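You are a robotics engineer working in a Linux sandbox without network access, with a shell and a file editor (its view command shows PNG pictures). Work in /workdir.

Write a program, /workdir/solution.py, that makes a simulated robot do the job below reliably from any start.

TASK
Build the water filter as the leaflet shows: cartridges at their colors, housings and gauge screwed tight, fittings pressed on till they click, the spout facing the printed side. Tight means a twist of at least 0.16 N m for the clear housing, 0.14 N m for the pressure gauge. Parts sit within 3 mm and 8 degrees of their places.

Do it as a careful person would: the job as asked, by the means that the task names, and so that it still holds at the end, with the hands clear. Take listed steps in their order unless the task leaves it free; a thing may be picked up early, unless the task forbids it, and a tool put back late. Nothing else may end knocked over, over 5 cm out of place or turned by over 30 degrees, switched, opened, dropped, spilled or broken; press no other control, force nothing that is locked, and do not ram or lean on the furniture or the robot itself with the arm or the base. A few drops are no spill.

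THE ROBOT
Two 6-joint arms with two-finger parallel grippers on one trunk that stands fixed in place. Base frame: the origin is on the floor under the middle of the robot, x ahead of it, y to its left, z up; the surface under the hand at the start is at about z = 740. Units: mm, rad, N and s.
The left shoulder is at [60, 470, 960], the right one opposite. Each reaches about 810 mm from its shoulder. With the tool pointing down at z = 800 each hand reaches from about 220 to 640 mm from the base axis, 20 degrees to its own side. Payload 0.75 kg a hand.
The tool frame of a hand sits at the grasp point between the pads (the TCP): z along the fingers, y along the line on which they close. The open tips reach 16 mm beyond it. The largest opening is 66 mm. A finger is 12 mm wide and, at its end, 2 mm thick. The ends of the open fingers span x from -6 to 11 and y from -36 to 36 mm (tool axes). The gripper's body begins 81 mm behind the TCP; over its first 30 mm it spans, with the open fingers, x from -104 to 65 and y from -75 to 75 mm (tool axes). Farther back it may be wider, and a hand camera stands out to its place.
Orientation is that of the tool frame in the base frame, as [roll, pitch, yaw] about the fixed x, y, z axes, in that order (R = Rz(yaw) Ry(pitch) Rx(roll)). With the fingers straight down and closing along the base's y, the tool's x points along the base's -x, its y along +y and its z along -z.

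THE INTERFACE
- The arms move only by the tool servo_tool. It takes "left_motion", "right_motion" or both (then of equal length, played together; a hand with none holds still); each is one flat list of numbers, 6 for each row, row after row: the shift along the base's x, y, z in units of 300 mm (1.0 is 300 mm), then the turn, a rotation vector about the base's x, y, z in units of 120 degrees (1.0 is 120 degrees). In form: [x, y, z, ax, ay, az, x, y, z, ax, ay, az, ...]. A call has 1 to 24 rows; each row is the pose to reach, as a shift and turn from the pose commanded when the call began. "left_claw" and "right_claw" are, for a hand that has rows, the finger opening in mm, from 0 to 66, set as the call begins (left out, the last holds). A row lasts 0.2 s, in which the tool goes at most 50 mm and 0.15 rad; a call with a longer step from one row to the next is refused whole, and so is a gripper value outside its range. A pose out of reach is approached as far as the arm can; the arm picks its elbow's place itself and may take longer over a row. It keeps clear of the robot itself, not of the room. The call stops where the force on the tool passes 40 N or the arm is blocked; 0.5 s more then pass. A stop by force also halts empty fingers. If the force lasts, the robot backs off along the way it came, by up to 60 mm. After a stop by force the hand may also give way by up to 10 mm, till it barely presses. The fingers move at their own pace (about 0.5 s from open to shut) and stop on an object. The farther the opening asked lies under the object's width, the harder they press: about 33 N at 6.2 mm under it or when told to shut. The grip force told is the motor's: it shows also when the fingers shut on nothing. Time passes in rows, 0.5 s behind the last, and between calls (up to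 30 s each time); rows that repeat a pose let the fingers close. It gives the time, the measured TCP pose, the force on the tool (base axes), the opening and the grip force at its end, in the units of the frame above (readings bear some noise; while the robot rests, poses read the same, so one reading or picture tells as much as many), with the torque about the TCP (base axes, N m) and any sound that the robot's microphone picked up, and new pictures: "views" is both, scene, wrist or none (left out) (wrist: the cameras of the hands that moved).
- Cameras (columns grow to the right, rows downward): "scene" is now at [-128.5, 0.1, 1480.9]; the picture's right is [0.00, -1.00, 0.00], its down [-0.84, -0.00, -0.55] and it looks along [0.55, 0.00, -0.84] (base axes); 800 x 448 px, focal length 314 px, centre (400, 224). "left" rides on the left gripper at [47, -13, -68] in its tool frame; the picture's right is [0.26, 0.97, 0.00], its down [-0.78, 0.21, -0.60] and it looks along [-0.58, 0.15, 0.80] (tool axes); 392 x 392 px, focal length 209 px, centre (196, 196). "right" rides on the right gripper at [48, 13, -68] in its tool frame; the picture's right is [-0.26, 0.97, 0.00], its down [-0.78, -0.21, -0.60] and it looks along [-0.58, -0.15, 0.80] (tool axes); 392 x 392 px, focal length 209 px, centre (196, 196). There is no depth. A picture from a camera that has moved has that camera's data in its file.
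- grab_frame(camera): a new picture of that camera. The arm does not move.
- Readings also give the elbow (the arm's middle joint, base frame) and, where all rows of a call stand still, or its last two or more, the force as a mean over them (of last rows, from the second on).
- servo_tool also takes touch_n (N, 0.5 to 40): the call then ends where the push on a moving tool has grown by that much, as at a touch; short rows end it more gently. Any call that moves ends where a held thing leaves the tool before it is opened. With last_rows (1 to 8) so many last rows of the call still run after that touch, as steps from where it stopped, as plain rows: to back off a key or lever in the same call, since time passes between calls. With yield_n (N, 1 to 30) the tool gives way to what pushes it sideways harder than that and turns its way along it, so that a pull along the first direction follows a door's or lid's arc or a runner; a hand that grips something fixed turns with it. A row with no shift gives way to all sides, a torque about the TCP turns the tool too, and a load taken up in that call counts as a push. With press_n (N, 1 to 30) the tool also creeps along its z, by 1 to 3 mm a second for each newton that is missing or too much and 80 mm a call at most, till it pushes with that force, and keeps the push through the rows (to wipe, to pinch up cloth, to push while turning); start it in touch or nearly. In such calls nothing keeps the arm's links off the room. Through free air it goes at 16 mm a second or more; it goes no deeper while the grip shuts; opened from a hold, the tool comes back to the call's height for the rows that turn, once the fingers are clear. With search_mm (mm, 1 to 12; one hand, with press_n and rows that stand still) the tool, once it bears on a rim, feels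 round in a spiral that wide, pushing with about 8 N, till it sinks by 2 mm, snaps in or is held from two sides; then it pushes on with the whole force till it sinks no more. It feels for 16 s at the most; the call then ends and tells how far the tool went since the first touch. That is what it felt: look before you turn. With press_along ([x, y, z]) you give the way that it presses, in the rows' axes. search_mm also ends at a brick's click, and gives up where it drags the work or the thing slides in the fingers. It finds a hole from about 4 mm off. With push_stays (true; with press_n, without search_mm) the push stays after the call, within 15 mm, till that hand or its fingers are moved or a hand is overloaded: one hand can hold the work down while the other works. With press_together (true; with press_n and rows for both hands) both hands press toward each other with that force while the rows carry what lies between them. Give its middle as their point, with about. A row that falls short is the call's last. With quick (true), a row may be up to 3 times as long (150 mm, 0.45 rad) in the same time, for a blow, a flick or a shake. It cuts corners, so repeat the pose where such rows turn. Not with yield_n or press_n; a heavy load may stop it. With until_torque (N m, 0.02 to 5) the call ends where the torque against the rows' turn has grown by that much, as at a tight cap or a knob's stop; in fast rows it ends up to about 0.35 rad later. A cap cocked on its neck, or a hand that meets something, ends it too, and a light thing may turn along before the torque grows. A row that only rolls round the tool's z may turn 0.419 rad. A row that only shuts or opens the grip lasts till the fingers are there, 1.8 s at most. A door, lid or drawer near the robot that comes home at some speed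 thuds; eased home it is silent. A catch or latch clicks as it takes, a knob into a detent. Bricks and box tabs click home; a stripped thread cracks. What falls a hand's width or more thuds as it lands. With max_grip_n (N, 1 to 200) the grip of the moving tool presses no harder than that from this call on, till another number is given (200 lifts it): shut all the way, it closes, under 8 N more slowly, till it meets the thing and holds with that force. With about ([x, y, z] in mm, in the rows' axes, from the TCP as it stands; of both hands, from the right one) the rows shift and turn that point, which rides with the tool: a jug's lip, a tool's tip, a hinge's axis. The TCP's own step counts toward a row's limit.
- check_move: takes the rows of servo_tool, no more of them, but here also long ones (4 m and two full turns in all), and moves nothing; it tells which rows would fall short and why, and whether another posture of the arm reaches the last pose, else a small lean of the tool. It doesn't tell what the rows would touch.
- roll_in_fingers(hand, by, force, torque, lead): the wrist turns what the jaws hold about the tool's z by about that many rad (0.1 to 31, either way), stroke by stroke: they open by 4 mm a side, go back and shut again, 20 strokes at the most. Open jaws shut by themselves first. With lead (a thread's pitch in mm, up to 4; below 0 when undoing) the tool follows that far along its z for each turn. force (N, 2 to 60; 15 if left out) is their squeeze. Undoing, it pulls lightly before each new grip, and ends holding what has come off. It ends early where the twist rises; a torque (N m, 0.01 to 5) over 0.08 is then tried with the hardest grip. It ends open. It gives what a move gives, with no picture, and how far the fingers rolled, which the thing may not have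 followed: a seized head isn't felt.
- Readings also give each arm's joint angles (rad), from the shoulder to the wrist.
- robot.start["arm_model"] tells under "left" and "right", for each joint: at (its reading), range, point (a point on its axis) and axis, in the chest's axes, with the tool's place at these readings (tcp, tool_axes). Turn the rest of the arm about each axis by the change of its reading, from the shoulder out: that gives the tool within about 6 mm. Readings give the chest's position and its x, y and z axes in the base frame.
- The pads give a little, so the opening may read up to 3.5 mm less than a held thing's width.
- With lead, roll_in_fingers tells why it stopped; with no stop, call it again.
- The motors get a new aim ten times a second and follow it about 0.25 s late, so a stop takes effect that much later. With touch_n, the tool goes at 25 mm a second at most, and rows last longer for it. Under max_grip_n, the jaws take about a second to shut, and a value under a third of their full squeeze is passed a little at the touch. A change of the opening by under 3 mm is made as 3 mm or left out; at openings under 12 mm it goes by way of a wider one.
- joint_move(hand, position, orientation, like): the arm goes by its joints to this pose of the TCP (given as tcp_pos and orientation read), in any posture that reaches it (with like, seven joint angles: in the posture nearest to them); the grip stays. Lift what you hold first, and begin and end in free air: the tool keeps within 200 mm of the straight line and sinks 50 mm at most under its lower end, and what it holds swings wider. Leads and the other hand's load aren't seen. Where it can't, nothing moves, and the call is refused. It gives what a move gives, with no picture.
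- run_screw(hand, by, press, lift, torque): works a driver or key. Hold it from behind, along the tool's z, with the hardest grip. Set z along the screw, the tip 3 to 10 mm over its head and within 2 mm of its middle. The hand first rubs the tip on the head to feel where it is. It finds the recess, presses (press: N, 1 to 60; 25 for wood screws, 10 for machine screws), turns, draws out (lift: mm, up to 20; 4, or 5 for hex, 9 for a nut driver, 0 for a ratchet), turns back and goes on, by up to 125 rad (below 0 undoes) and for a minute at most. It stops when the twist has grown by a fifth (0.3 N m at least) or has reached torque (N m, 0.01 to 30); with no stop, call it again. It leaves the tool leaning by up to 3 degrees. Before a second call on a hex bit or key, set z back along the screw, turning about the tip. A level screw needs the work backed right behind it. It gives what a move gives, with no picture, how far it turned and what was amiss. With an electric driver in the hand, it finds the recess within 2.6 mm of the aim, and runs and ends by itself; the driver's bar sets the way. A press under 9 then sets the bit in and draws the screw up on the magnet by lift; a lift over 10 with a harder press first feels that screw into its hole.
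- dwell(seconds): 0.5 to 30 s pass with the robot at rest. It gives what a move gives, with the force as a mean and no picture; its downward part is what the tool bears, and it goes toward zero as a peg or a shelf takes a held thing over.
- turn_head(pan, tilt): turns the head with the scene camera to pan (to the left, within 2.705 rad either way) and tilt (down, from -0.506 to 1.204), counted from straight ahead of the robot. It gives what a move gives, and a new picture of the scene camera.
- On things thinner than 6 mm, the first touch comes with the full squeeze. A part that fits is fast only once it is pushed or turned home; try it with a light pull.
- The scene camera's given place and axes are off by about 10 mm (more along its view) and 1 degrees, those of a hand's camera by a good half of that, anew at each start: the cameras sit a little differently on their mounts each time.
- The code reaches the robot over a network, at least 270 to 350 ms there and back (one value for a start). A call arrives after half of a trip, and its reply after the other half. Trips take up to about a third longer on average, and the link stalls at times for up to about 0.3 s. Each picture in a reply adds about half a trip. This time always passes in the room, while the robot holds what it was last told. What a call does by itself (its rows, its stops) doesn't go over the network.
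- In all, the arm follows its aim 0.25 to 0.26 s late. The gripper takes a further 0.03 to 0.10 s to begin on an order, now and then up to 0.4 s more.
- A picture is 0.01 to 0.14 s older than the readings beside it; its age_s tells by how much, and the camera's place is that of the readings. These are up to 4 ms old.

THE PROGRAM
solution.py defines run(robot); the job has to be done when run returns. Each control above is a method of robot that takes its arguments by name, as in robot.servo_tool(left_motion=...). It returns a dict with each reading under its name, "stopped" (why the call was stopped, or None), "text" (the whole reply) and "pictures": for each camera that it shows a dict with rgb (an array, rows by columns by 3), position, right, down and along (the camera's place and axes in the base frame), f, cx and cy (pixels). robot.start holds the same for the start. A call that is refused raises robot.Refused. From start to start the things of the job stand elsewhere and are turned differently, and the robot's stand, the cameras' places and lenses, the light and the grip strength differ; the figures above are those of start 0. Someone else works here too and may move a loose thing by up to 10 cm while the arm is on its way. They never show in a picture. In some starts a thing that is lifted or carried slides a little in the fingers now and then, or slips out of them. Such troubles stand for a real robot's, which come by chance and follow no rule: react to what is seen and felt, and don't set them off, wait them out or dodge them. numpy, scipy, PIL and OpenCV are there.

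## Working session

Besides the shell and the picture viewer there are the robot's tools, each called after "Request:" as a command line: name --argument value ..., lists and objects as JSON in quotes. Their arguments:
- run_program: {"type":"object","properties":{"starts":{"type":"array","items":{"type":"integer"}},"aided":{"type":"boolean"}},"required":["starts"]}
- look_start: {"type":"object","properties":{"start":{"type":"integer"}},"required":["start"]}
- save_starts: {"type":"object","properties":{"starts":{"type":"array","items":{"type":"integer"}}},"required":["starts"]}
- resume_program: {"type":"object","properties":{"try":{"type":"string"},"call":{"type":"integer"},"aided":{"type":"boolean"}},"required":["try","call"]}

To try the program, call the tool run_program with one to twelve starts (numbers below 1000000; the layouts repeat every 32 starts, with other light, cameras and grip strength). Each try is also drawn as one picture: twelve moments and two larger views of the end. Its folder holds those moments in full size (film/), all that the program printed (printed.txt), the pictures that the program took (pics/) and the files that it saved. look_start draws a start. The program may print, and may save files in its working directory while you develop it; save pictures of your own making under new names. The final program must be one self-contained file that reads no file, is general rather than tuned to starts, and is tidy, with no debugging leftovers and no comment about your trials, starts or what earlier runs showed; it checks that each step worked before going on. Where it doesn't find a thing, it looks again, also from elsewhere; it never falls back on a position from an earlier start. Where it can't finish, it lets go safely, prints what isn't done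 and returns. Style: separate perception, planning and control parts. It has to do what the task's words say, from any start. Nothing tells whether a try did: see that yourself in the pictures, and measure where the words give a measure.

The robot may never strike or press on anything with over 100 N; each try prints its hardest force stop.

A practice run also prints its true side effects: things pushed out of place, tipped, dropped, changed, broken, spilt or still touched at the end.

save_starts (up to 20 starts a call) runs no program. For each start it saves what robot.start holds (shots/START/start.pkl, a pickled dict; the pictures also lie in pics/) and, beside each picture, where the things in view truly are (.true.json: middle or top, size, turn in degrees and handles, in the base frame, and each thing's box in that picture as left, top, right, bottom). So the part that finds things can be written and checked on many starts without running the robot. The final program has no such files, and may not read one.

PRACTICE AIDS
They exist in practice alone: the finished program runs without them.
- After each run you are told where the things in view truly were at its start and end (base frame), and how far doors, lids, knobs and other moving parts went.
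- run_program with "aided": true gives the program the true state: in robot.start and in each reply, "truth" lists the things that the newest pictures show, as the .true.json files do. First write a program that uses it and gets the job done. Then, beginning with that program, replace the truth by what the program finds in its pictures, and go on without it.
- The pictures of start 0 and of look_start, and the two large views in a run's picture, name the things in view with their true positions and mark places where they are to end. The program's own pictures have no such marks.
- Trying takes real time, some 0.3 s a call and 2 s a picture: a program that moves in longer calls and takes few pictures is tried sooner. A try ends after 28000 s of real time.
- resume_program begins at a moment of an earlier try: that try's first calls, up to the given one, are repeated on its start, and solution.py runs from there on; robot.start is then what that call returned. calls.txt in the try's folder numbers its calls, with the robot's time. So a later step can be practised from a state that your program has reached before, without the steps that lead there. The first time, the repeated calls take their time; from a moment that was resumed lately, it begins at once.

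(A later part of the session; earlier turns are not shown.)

```bash
cd /workdir; for s in 51 52 54 56 57 58 61 62 63; do echo "=== $s"; awk '/STEP rubber seal/{f=1} /STEP white cart/{f=0} f' runs/038_start$s/t.txt | awk '/pick/{printf "\n%s %s %s %s %s|", $4,$11,$12,$15,$16} /gripped/{printf " w%s", $3} /enter/{e=1; printf " ENT"; for(i=3;i<=10;i++) if($i!="[") printf " %s",$i} /glide/{if(e){printf " GL"; for(i=3;i<=7;i++) printf " %s",$i}; e=0} /held/{printf " h:%s",$NF} /sits/{printf " sits:%s",$2} /!!/{printf " !!"}' | cut -c1-330; echo; done
```

```text
=== 51

left lean 0>0 264.8] rest| w28.4 h:0/0 ENT 0.3 [-0.8 -0.1 3.7 0. 0.1 -0.2] F GL -0.9 [ 0.4 0.1 0.9 h:1/0 sits:True
left lean 10>10 182. ]| w28.6 h:1/3 ENT 0.1 0.5 1.1 3.9 -0.3 -0.2 0.1] GL -0.7 [ 0.1 0.1 0.7 h:2/0 sits:True
left lean 20>20 99.] rest| !!
left lean 10>10 99.] rest| w27.5 h:0/0 ENT -1.4 [-0.2 -0.2 5.4 -0.5 -0.2 0. ] GL 0.2 [ 0.7 0.1 -0.2 h:1/1 sits:True

=== 52

left lean 0>0 314.6] rest| w28.4 h:0/0 ENT -1.7 [-0. -0.2 5.7 -0.3 -0.2 -0.2] F GL 0.0 [ 0.2 -0.2 -0. h:0/0 sits:True
left lean 0>0 228.] rest| w27.0 h:3/0 ENT 0.3 0.6 0.7 3.7 -0.2 -0. 0. GL 0.1 [-0.4 0.2 -0.1 -0.1 h:2/0 sits:True
left lean 10>10 141.4] rest| w28.6 h:0/0 ENT -0.7 0.1 1.3 4.7 -0.3 0.2 -0. GL 0.4 [-0.6 0.3 -0.4 -0.1 h:6/6 sits:True

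=== 54

left lean 0>0 296.3] rest| w26.7 h:0/0 ENT 1.0 0.2 -0.6 3. 0. -0.4 -0.2] GL 0.5 [ 0.7 0. -0.5 h:1/0 sits:True
left lean 10>10 216.3] rest| w27.9 h:0/0 ENT 0.2 1.3 -0.7 3.8 -0.4 -0.2 0. GL -1.3 [-0.3 -0.1 1.3 -0. h:6/5 sits:True
left lean 10>10 136.4] rest| w27.0 h:0/1 ENT 0.3 0.7 -0.3 3.7 0. -0.2 0.1] GL -0.8 [ 0.3 -0.6 0.8 h:1/1 sits:True

=== 56

left lean 10>10 -74.8] rest| w27.0 h:0/4 ENT -2.6 [-0.1 -0.9 6.6 -0. 0.1 0.1] F GL 19.7 [ -0.4 1.2 -19.7 h:9/9 h:8/8 h:1/0 !!
left lean 10>10 -74.7] rest| w27.6 h:0/1 ENT -0.1 [-0.5 0.1 4.1 -0. 0. -0.2] F GL 14.1 [ 0.4 0.2 -14.1 h:11/0 h:7/7 ENT 1.4 [-0.6 1. 2.6 0.2 -0. -0. ] GL 24.1 [ -0.5 1. -24.1 h:3/0 h:3/1 ENT -1.0 0.4 -0.9 5. -0.1 0. -0.1] GL -0.0 [-0.4 0.3 0. -0.1 h:2/0 sits:True
left lean 0>0 14.5] rest| w27.2 h:0/4 ENT 0.3 1. -0.7 3.7 -0.5 -0.4 0. GL -0.2 [-0.4 -0.1 0.2 0.1 h:1/0 sits:True
left lean 10>10 101.8] rest| w27.9 h:0/5 ENT 0.4 [-0.2 -0.1 3.6 -0.2 -0.2 0.2] F GL 9.1 [-1.4 0.8 -9.1 0.2 h:5/4 sits:True

=== 57

left lean 0>0 -2.4] rest| w28.1 h:0/1 ENT 0.5 0.4 -0.8 3.5 -0.2 -0.3 0.2] GL 0.2 [-0.8 0.2 -0.2 0.1 h:0/0 sits:True
left lean 0>0 73.9] rest| w27.3 h:0/0 ENT 0.4 0.6 0. 3.6 -0.1 -0.3 0.3] GL -1.8 [ 0.3 -0.3 1.8 h:0/0 sits:True
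left lean 10>10 150.2] rest| w28.1 h:1/0 ENT -1.2 2.3 -2.3 5.2 -0.5 -0.5 0. h:the h:FAIL GL -0.0 [-1. -0.5 0. -0.1 h:1344s] !!
left lean 10>10 150. ]| w28.5 h:0/0 ENT 0.5 1.4 -0.3 3.5 -0.1 -0.2 0.1] GL 22.9 [ 0.7 -0.3 -22.9 h:6/1 h:7/8 ENT 0.7 [-1. 0.3 3.3 -0.1 -0.1 0.2] F GL -0.2 [-0.3 -0.3 0.2 -0.1 h:4/1 sits:True

=== 58

right lean 0>0 310. -115.]| w28.4 h:0/2 ENT -0.8 0.4 2.8 4.8 0.6 -0.5 0.3] GL 0.1 [-0.6 -0.5 -0.1 0. h:9/7 sits:True
left lean 0>0 -27. ]| w28.4 h:0/0 ENT 0.4 [-0.1 -1. 3.6 0. 0.1 -0.1] F GL 18.6 [ 0.6 -1.1 -18.6 h:26/4 h:25/27 !!
left lean 1>30 540.] rest| w28.6 h:178/0
left lean 10>10 -27.1] rest| w28.6 h:180/0 ENT 0.5 0.9 0.5 3.5 -0. -0.1 0. GL 0.2 [-0.3 0. -0.2 -0.1 h:175/0 sits:True
left lean 10>10 60.8] rest| w27.9 h:0/5 ENT 0.4 0.1 1.4 3.6 -0. -0.2 0. GL 14.9 [ -1.1 1.1 -14.9 h:12/5 h:12/15 ENT 0.2 [-0.4 0.2 3.8 -0.1 -0. 0.1] F GL 0.3 [ 0.3 -0.5 -0.3 h:4/0 sits:True

=== 61

left lean 0>0 -50.3] rest| w28.1 h:0/7 ENT -4.8 1. -1. 8.8 -0.1 -0.1 -0. GL 15.1 [ -0.6 0.9 -15.1 h:24/3 h:23/25 h:88/86 !!
left lean 10>10 -51.7] rest| w28.3 h:0/5 ENT 0.3 0.1 -0.2 3.7 -0.1 -0.2 -0.2] GL 14.9 [ -0.9 0.1 -14.9 h:27/8 h:27/29 !!
right lean 11>20 340. -285.]| w27.8 h:177/0
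right lean 10>10 -51.8] rest| w28.1 h:180/3 ENT -0.2 [-1. -0.1 4.2 0.2 -0. 0.1] F GL 0.2 [ 0.1 0.3 -0.2 h:179/0 sits:True
left lean 10>10 16.2] rest| w43.9 !!
left lean 10>10 16.3] rest| w28.1 h:notruth ENT 0.0 0.7 -1.1 4. -0.4 -0.3 0.1] GL -1.0 [ 0. -0.5 1. h:3/1 sits:True
left lean 40>50 600.] rest| w28.6 h:3/2
left lean 0>0 84.2] rest| w27.3 h:1/4 ENT 0.1 0.2 0.4 3.9 -0.2 -0.5 -0.2] GL -0.0 [-0.9 0.2 0. -0.1 h:5/0 sits:False sits:False sits:True

=== 62

left lean 0>0 341.2] rest| w28.1 h:0/0 ENT -1.2 2.7 -0.7 5.2 -0.4 -0.6 0.1] GL 0.2 [-0.4 -0.1 -0.2 0.1 h:7/5 sits:True
left lean 10>10 253.3] rest| w28.4 h:1/3 ENT -0.2 [-1.5 0.8 4.2 0. -0.1 0. ] GL -0.4 [-0.8 0.3 0.4 0.1 h:0/0 sits:True
left lean 50>50 465.] rest| w28.4 h:0/0
left lean 10>10 165.4] rest| w28.1 h:1/3 ENT 0.4 [-0.6 -0.1 3.6 -0. 0. -0.2] F GL 0.3 [-1.1 0.7 -0.3 0.1 h:2/0 sits:True

=== 63

left lean 10>10 285.4] rest| w27.5 h:0/4 ENT 0.5 1.8 0.1 3.5 -0.2 -0.4 0.3] GL 10.6 [ -2.1 0.3 -10.6 h:4/1 sits:True
left lean 0>0 198.2] rest| w28.2 h:0/3 ENT 0.5 1.6 0.3 3.5 -0.3 -0.5 -0.1] GL -0.3 [-0.3 0.2 0.3 -0. h:7/5 sits:True
left lean 10>10 110.8] rest| w28.2 h:0/4 ENT 0.3 [-0.1 2. 3.7 -0.1 -0.2 -0.3] F GL -2.5 [ 1.8 -1.3 2.5 h:6/5 sits:True
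```

```bash
cd /workdir; grep -n -B22 -A3 "does not go on" runs/038_start62/t.txt | grep -v "base p" | cut -c1-170; grep -n -B8 -A12 "left the tool" runs/038_start57/t.txt | grep -v "base p" | cut -c1-170
```

```text
348-    held p137 blue cap share 0.98 n90 [-0.   0.  -0.1  0.1  0.   0. ] est-true [ 0.2 -0.5 -0.1] tilt 1/0
349-    measure p137 orange cartridge ok share 0.95 n52 [ 0.2 -0.1 -0.  -0.1 -0.1 -0. ] est-true [ 1.4 -0.7  0.4] tilt 0/1
350-    enter left 3.6 [-2.   1.5  0.4  0.3  0.4 -0. ] F 4.1 q [-37.  28.  81.   2.  63.  -5.] [958 p137 1879s]
352-    held p138 blue cap share 0.97 n85 [-0.  -0.  -0.1  0.1  0.1  0. ] est-true [-0.2 -0.6 -0.6] tilt 2/0
353-    measure p138 orange cartridge ok share 0.96 n54 [ 0.1 -0.   0.  -0.1  0.   0. ] est-true [ 1.4 -0.8  0.4] tilt 0/1
354-    enter left 3.3 [ 0.8 -0.5  0.7 -0.  -0.  -0.1] F 4.9 q [-37.  27.  81.   2.  63.  -5.] [980 p138 1931s]
356-    held p139 blue cap share 0.97 n86 [-0.   0.  -0.2  0.1  0.3  0.1] est-true [ 0.5 -1.2 -0.6] tilt 2/0
357-    measure p139 orange cartridge ok share 1.00 n52 [ 0.  -0.1 -0.  -0.1  0.1  0. ] est-true [ 1.4 -0.9  0.4] tilt 0/1
358-    enter left 3.5 [-1.4  1.5  0.5  0.3  0.3  0.1] F 5.8 q [-38.  27.  81.   1.  62.  -5.] [998 p139 1960s]
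360-    held p140 blue cap share 0.97 n86 [-0.   0.   0.   0.   0.1  0.1] est-true [-0.5 -0.3 -0.1] tilt 2/0
361-    measure p140 orange cartridge ok share 1.00 n53 [ 0.  -0.1 -0.   0.2 -0.1 -0. ] est-true [ 1.2 -0.8  0.4] tilt 0/1
362-    enter left 3.0 [-0.3  1.3  1.   0.4  0.3 -0.3] F 4.7 q [-37.  27.  82.   1.  62.  -5.] [1021 p140 1998s]
364-    held p141 blue cap share 0.99 n87 [-0.  -0.  -0.   0.   0.2  0.1] est-true [ 0.2 -0.2 -0.8] tilt 2/0
365-    measure p141 orange cartridge ok share 1.00 n54 [ 0.   0.   0.   0.  -0.1 -0. ] est-true [ 1.3 -0.8  0.4] tilt 0/1
366-    enter left 3.5 [-1.9 -0.5  0.5  0.2  0.1 -0.1] F 4.6 q [-37.  27.  81.   1.  62.  -5.] [1037 p141 2025s]
367-    held p142 blue cap share 1.00 n92 [-0.1  0.1  0.3 -0.1  0.3  0.1] est-true [ 0.9 -0.5 -1.1] tilt 2/0
368-    glide left 2.0 [-0.2  0.8 -2.   0.3 -0.1 -0.1] F 3.2 [1046 p142 2039s]
369:!! Mishap: the blue cap of stage 3 does not go on [1049 p142 2043s]
370-STEP blue cap of stage 3    [1055 p142 2049s]
372-    refine p144 blue cap r5 ok share 0.97 n90 [310.3  13.6] rest 0 est-true [ 0.6 -0.6  0.5] tilt 0/0
197-    refine p80 orange cartridge r2 ok share 0.99 n72 [513.5 278.5] rest 0 est-true [-0.  -0.5  0. ] tilt 0/0
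198-  pick rubber seal left cost 1.3 grasp 8 w 30 lean 10>10 to [376.1 150.2] rest None [632 p80 1256s]
199-    refine p81 rubber seal r5 ok share 0.89 n80 [449.9 263.7] rest 0 est-true [ 0.3 -0.3  0.5] tilt 0/0
200-    glide left 0.2 [-1.3 -0.5 -0.2  0.   0.2 -0.1] F -0.6 [639 p81 1263s]
201-    gripped w 28.1 err [-2.2  3.  -1.8  0.6  0.6 -0.1] q [-33.  35. 100.  15.  43. -86.] [643 p81 1270s]
203-    held p82 rubber seal share 0.88 n71 [ 0.4  0.3 -0.6  0.1 -0.1 -0.1] est-true [ 1.1 -0.9 -1.3] tilt 1/0
204-    enter left -1.2 [ 2.3 -2.3  5.2 -0.5 -0.5  0. ] F 0.1 q [-46.  25. 103.   1.  43.   0.] [664 p82 1302s]
205:      STOP stopped in row 1 (left hand): the held thing left the tool; the commanded pose is now the 
206-    held p83 rubber seal FAIL 
207-    glide left -0.0 [-1.  -0.5  0.  -0.1  0.1 -0. ] F -0.6 [680 p83 1340s]
208:!! Mishap: stopped in row 1 (left hand): the held thing left the tool; the commanded pose is now the measured one [683 p83 1344s]
209-STEP rubber seal of stage 3    [689 p83 1351s]
211-    refine p85 rubber seal r5 ok share 0.84 n63 [587.7 179.2] rest 0 est-true [-0.2  0.7  0.5] tilt 0/0
212-  pick rubber seal left cost 1.7 grasp 8 w 30 lean 10>10 to [376.1 150. ] rest None [693 p85 1359s]
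213-    refine p86 rubber seal r5 ok share 0.87 n77 [587.3 178.9] rest 0 est-true [-0.6  0.4  0.5] tilt 0/0
214-    glide left -0.1 [-0.3  0.2  0.1 -0.  -0.1 -0.3] F -0.8 [701 p86 1368s]
215-    gripped w 28.5 err [ 0.5  0.   1.4 -0.1 -0.3 -0.4] q [-30.  60.  50.   4.  61. -15.] [702 p86 1372s]
217-    held p87 rubber seal share 0.88 n77 [ 0.7  0.2 -1.  -0.   0.  -0. ] est-true [ 0.3 -0.5 -1.4] tilt 0/0
218-    enter left 0.5 [ 1.4 -0.3  3.5 -0.1 -0.2  0.1] F 2.5 q [-47.  25. 103.   5.  43. -19.] [717 p87 1394s]
219-    glide left 22.9 [  0.7  -0.3 -22.9  -0.2  -0.1   0.2] F 4.4 [718 p87 1396s]
```

```bash
cd /workdir; sed -n 333,388p runs/038_start62/t.txt | cut -c1-170; grep -h -A3 "held.*blue cap" runs/038_start*/t.txt | grep -A1 "measure.*cartridge" | grep -v "^--" | awk '/measure/{s=$0; sub(/.*est-true/,"",s); printf "%s ",s} /enter/{print $3}' | tr '\n' '|' | cut -c1-2500
```

```text
    base p132 share 0.99 n129 moved [-0.1  0.1 -0. ] est-true [0.8 0. ] 0.2
    refine p133 blue cap r1 ok share 1.00 n93 [382.9 -53.2] rest 0 est-true [ 0.2 -0.2  0.5] tilt 0/0
  pick blue cap left cost 0.8 grasp 8 w 22 lean 10>10 to [460.6 165.6] rest None [901 p133 1766s]
    refine p134 blue cap r5 ok share 1.00 n100 [382.9 -53.4] rest 0 est-true [ 0.2 -0.3  0.5] tilt 0/0
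    glide left -1.0 [ 0.7 -0.7  1.  -0.2 -0.2 -0. ] F -1.0 [907 p134 1771s]
    gripped w 19.8 err [-1.2  0.8 -2.8  0.2 -0.1 -0.1] q [-58.  63.  42.  -0.  66.   7.] [911 p134 1774s]
    base p135 share 1.00 n105 moved [ 0.1 -0.3  0.2] est-true [ 0.5 -0.1] 0.4
    held p135 blue cap share 0.97 n87 [ 1.2  0.1  1.3  0.2 -0.8 -0.1] est-true [ 0.2 -0.7  0.5] tilt 0/0
    measure p135 orange cartridge ok share 0.96 n53 [-0.  -0.1 -0.  -0.6  0.3 -0. ] est-true [ 1.4 -1.2  0.4] tilt 0/1
    enter left 3.4 [ 0.3  0.3  0.6 -0.   0.1  0.4] F 5.5 q [-38.  27.  81.   2.  63.  -5.] [926 p135 1813s]
    base p136 share 1.00 n110 moved [-0.3  0.2 -0. ] est-true [0.7 0.2] 0.4
    held p136 blue cap share 0.97 n88 [-0.   0.1 -0.2  0.1  0.  -0.1] est-true [-0.4 -0.4 -0.4] tilt 1/0
    measure p136 orange cartridge ok share 0.98 n50 [ 0.2 -0.1 -0.  -0.   0.3 -0. ] est-true [ 1.3 -0.6  0.4] tilt 0/1
    enter left 3.8 [-1.3  0.9  0.2  0.1 -0.   0.1] F 5.2 q [-37.  28.  80.   1.  64.  -5.] [941 p136 1842s]
    base p137 share 0.99 n102 moved [0.1 0.2 0. ] est-true [0.9 0.2] 0.4
    held p137 blue cap share 0.98 n90 [-0.   0.  -0.1  0.1  0.   0. ] est-true [ 0.2 -0.5 -0.1] tilt 1/0
    measure p137 orange cartridge ok share 0.95 n52 [ 0.2 -0.1 -0.  -0.1 -0.1 -0. ] est-true [ 1.4 -0.7  0.4] tilt 0/1
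    enter left 3.6 [-2.   1.5  0.4  0.3  0.4 -0. ] F 4.1 q [-37.  28.  81.   2.  63.  -5.] [958 p137 1879s]
    base p138 share 1.00 n104 moved [ 0.3 -0.1 -0. ] est-true [ 0.8 -0.1] 0.4
    held p138 blue cap share 0.97 n85 [-0.  -0.  -0.1  0.1  0.1  0. ] est-true [-0.2 -0.6 -0.6] tilt 2/0
    measure p138 orange cartridge ok share 0.96 n54 [ 0.1 -0.   0.  -0.1  0.   0. ] est-true [ 1.4 -0.8  0.4] tilt 0/1
    enter left 3.3 [ 0.8 -0.5  0.7 -0.  -0.  -0.1] F 4.9 q [-37.  27.  81.   2.  63.  -5.] [980 p138 1931s]
    base p139 share 1.00 n104 moved [-0.3 -0.1  0. ] est-true [0.7 0.1] 0.4
    held p139 blue cap share 0.97 n86 [-0.   0.  -0.2  0.1  0.3  0.1] est-true [ 0.5 -1.2 -0.6] tilt 2/0
    measure p139 orange cartridge ok share 1.00 n52 [ 0.  -0.1 -0.  -0.1  0.1  0. ] est-true [ 1.4 -0.9  0.4] tilt 0/1
    enter left 3.5 [-1.4  1.5  0.5  0.3  0.3  0.1] F 5.8 q [-38.  27.  81.   1.  62.  -5.] [998 p139 1960s]
    base p140 share 0.99 n104 moved [ 0.  -0.1 -0. ] est-true [0.6 0.1] 0.4
    held p140 blue cap share 0.97 n86 [-0.   0.   0.   0.   0.1  0.1] est-true [-0.5 -0.3 -0.1] tilt 2/0
    measure p140 orange cartridge ok share 1.00 n53 [ 0.  -0.1 -0.   0.2 -0.1 -0. ] est-true [ 1.2 -0.8  0.4] tilt 0/1
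    enter left 3.0 [-0.3  1.3  1.   0.4  0.3 -0.3] F 4.7 q [-37.  27.  82.   1.  62.  -5.] [1021 p140 1998s]
    base p141 share 0.99 n104 moved [0.  0.1 0. ] est-true [0.7 0.1] 0.4
    held p141 blue cap share 0.99 n87 [-0.  -0.  -0.   0.   0.2  0.1] est-true [ 0.2 -0.2 -0.8] tilt 2/0
    measure p141 orange cartridge ok share 1.00 n54 [ 0.   0.   0.   0.  -0.1 -0. ] est-true [ 1.3 -0.8  0.4] tilt 0/1
    enter left 3.5 [-1.9 -0.5  0.5  0.2  0.1 -0.1] F 4.6 q [-37.  27.  81.   1.  62.  -5.] [1037 p141 2025s]
    held p142 blue cap share 1.00 n92 [-0.1  0.1  0.3 -0.1  0.3  0.1] est-true [ 0.9 -0.5 -1.1] tilt 2/0
    glide left 2.0 [-0.2  0.8 -2.   0.3 -0.1 -0.1] F 3.2 [1046 p142 2039s]
!! Mishap: the blue cap of stage 3 does not go on [1049 p142 2043s]
STEP blue cap of stage 3    [1055 p142 2049s]
    base p143 share 0.99 n129 moved [-0.   0.1 -0.2] est-true [0.8 0.1] 0.3
    refine p144 blue cap r5 ok share 0.97 n90 [310.3  13.6] rest 0 est-true [ 0.6 -0.6  0.5] tilt 0/0
  pick blue cap left cost 0.9 grasp 8 w 22 lean 10>10 to [460.7 165.8] rest None [1059 p144 2057s]
    refine p145 blue cap r5 ok share 0.95 n95 [310.3  13.7] rest 0 est-true [ 0.6 -0.5  0.5] tilt 0/0
    glide left -0.1 [-1.6  0.6  0.1 -0.1  0.2  0. ] F -1.5 [1064 p145 2062s]
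    gripped w 19.8 err [ 0.5 -1.   1.1 -0.4 -0.2 -0.1] q [-64.  44.  80.  10.  51. -50.] [1066 p145 2064s]
    base p146 share 0.99 n111 moved [-0.1  0.   0.1] est-true [0.8 0.2] 0.3
    held p146 blue cap share 0.96 n85 [-0.1 -0.1 -0.1 -0.  -0.3  0. ] est-true [ 0.  -0.4  1. ] tilt 0/0
    measure p146 orange cartridge ok share 0.98 n54 [ 0.  -0.  -0.   0.   0.1  0. ] est-true [ 1.1 -0.9  0.4] tilt 0/1
    enter left 4.1 [-2.2  0.5 -0.1 -0.1 -0.1  0.1] F 4.1 q [-38.  28.  80.   2.  64.  -5.] [1075 p146 2085s]
    base p147 share 1.00 n109 moved [ 0.3  0.1 -0. ] est-true [ 0.9 -0.1] 0.3
    held p147 blue cap share 0.97 n86 [-0.   0.1 -0.6  0.1  0.3 -0. ] est-true [-0.6 -0.3  0.2] tilt 2/0
    measure p147 orange cartridge ok share 0.97 n57 [ 0.   0.   0.  -0.1 -0.1  0. ] est-true [ 1.1 -0.9  0.4] tilt 0/1
    enter left 2.6 [-0.1 -0.6  1.4  0.1 -0.2 -0.2] F 4.3 q [-38.  27.  82.   2.  63.  -5.] [1096 p147 2120s]
    base p148 share 1.00 n109 moved [-0.1 -0.1  0. ] est-true [0.8 0. ] 0.3
    held p148 blue cap share 0.97 n86 [ 0.   0.1 -0.5  0.2  0.5 -0. ] est-true [-0.3 -0.4 -0.1] tilt 3/1
    measure p148 orange cartridge ok share 0.95 n52 [-0.   0.   0.  -0.1 -0.  -0. ] est-true [ 1.3 -0.9  0.4] tilt 0/1
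    enter left 2.7 [-1.3 -0.1  1.3 -0.   0.3 -0. ] F 4.5 q [-38.  27.  82.   2.  62.  -5.] [1116 p148 2151s]
 [-0.9  0.6  1.7] tilt 0/1 -1.0| [-0.3 -0.3 -0.1] tilt 0/0 0.3| [ 1.1 -0.1  0.3] tilt 0/1 3.6| [ 1.4 -0.2  0.3] tilt 0/1 3.4| [ 1.  -0.2  0.3] tilt 0/1 3.7| [ 1.4 -0.4  0.4] tilt 0/1 4.0| [ 1.3 -0.2  0.4] tilt 0/1 -1.0| [ 0.1 -0.3  1.5] tilt 0/1 0.4| [ 0.6 -0.  -0.3] tilt 0/0 4.8| [ 0.6  0.1 -0.3] tilt 0/0 4.1| [-0.2 -0.5 -0.3] tilt 0/1 3.5| [-0.1 -0.3 -0.3] tilt 0/1 3.7| [-0.2 -0.2 -0.3] tilt 0/0 0.1| [-0.4  0.4  0.6] tilt 0/0 0.1| [1. 0. 2.] tilt 0/1 -0.9| [ 0.8  0.1 -0.1] tilt 0/0 -0.6| [-0.2 -0.7  0.5] tilt 0/0 -0.9| [ 0.5 -0.8  1.1] tilt 0/1 -0.7| [ 0.2 -0.5 -0.2] tilt 0/1 3.9| [ 0.4 -0.8 -0.2] tilt 0/1 3.1| [ 0.7 -1.4 -0.2] tilt 0/1 2.8| [ 0.8 -1.5 -0.1] tilt 0/1 2.8| [ 0.9 -0.6 -0.1] tilt 0/1 2.5| [ 0.8 -0.8 -0.1] tilt 0/1 -1.6| [-0.1  0.7 -0.3] tilt 180/1 -0.9| [-0.   0.1 -0.2] tilt 0/0 -1.0| [ 0.1 -0.2  0.8] tilt 0/0 0.2| [ 0.2 -0.1  0.8] tilt 0/0 0.2| [-1.1  1.3  1.4] tilt 0/0 0.3| [ 0.4 -0.6  0.2] tilt 0/1 -1.2| [0.7 0.2 0.4] tilt 0/0 3.8| [0.8 0.  0.3] tilt 0/1 3.2| [ 0.8 -0.1  0.4] tilt 0/1 -0.6| [-0.2  0.3  1.5] tilt 0/1 0.4| [ 0.4 -1.  -0.6] tilt 180/0 0.2| [ 0.2 -1.1 -1.1] tilt 0/0 3.4| [ 0.  -0.1 -1.1] tilt 0/0 3.3| [ 0.  -0.2 -1.1] tilt 0/0 -0.1| [0.  0.2 2.2] tilt 0/0 0.4| [ 0.8 -0.9 -0.1] tilt 0/0 -1.2| [ 1.4 -1.2  0.4] tilt 0/1 3.4| [ 1.3 -0.6  0.4] tilt 0/1 3.8| [ 1.4 -0.7  0.4] tilt 0/1 3.6| [ 1.4 -0.8  0.4] tilt 0/1 3.3| [ 1.4 -0.9  0.4] tilt 0/1 3.5| [ 1.2 -0.8  0.4] tilt 0/1 3.0| [ 1.3 -0.8  0.4] tilt 0/1 3.5| [ 1.1 -0.9  0.4] tilt 0/1 4.1| [ 1.1 -0.9  0.4] tilt 0/1 2.6| [ 1.3 -0.9  0.4] tilt 0/1 2.7| [ 1.3 -0.8  0.4] tilt 0/1 2.7| [ 1.5 -0.8  0.4] tilt 0/1 0.3| [-1.2  0.2  2. ] tilt 0/0 0.4| [ 0.7  0.3 -0.3] tilt 0/0 -0.3| [0.1 0.6 1. ]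 tilt 0/0 -1.5|
```

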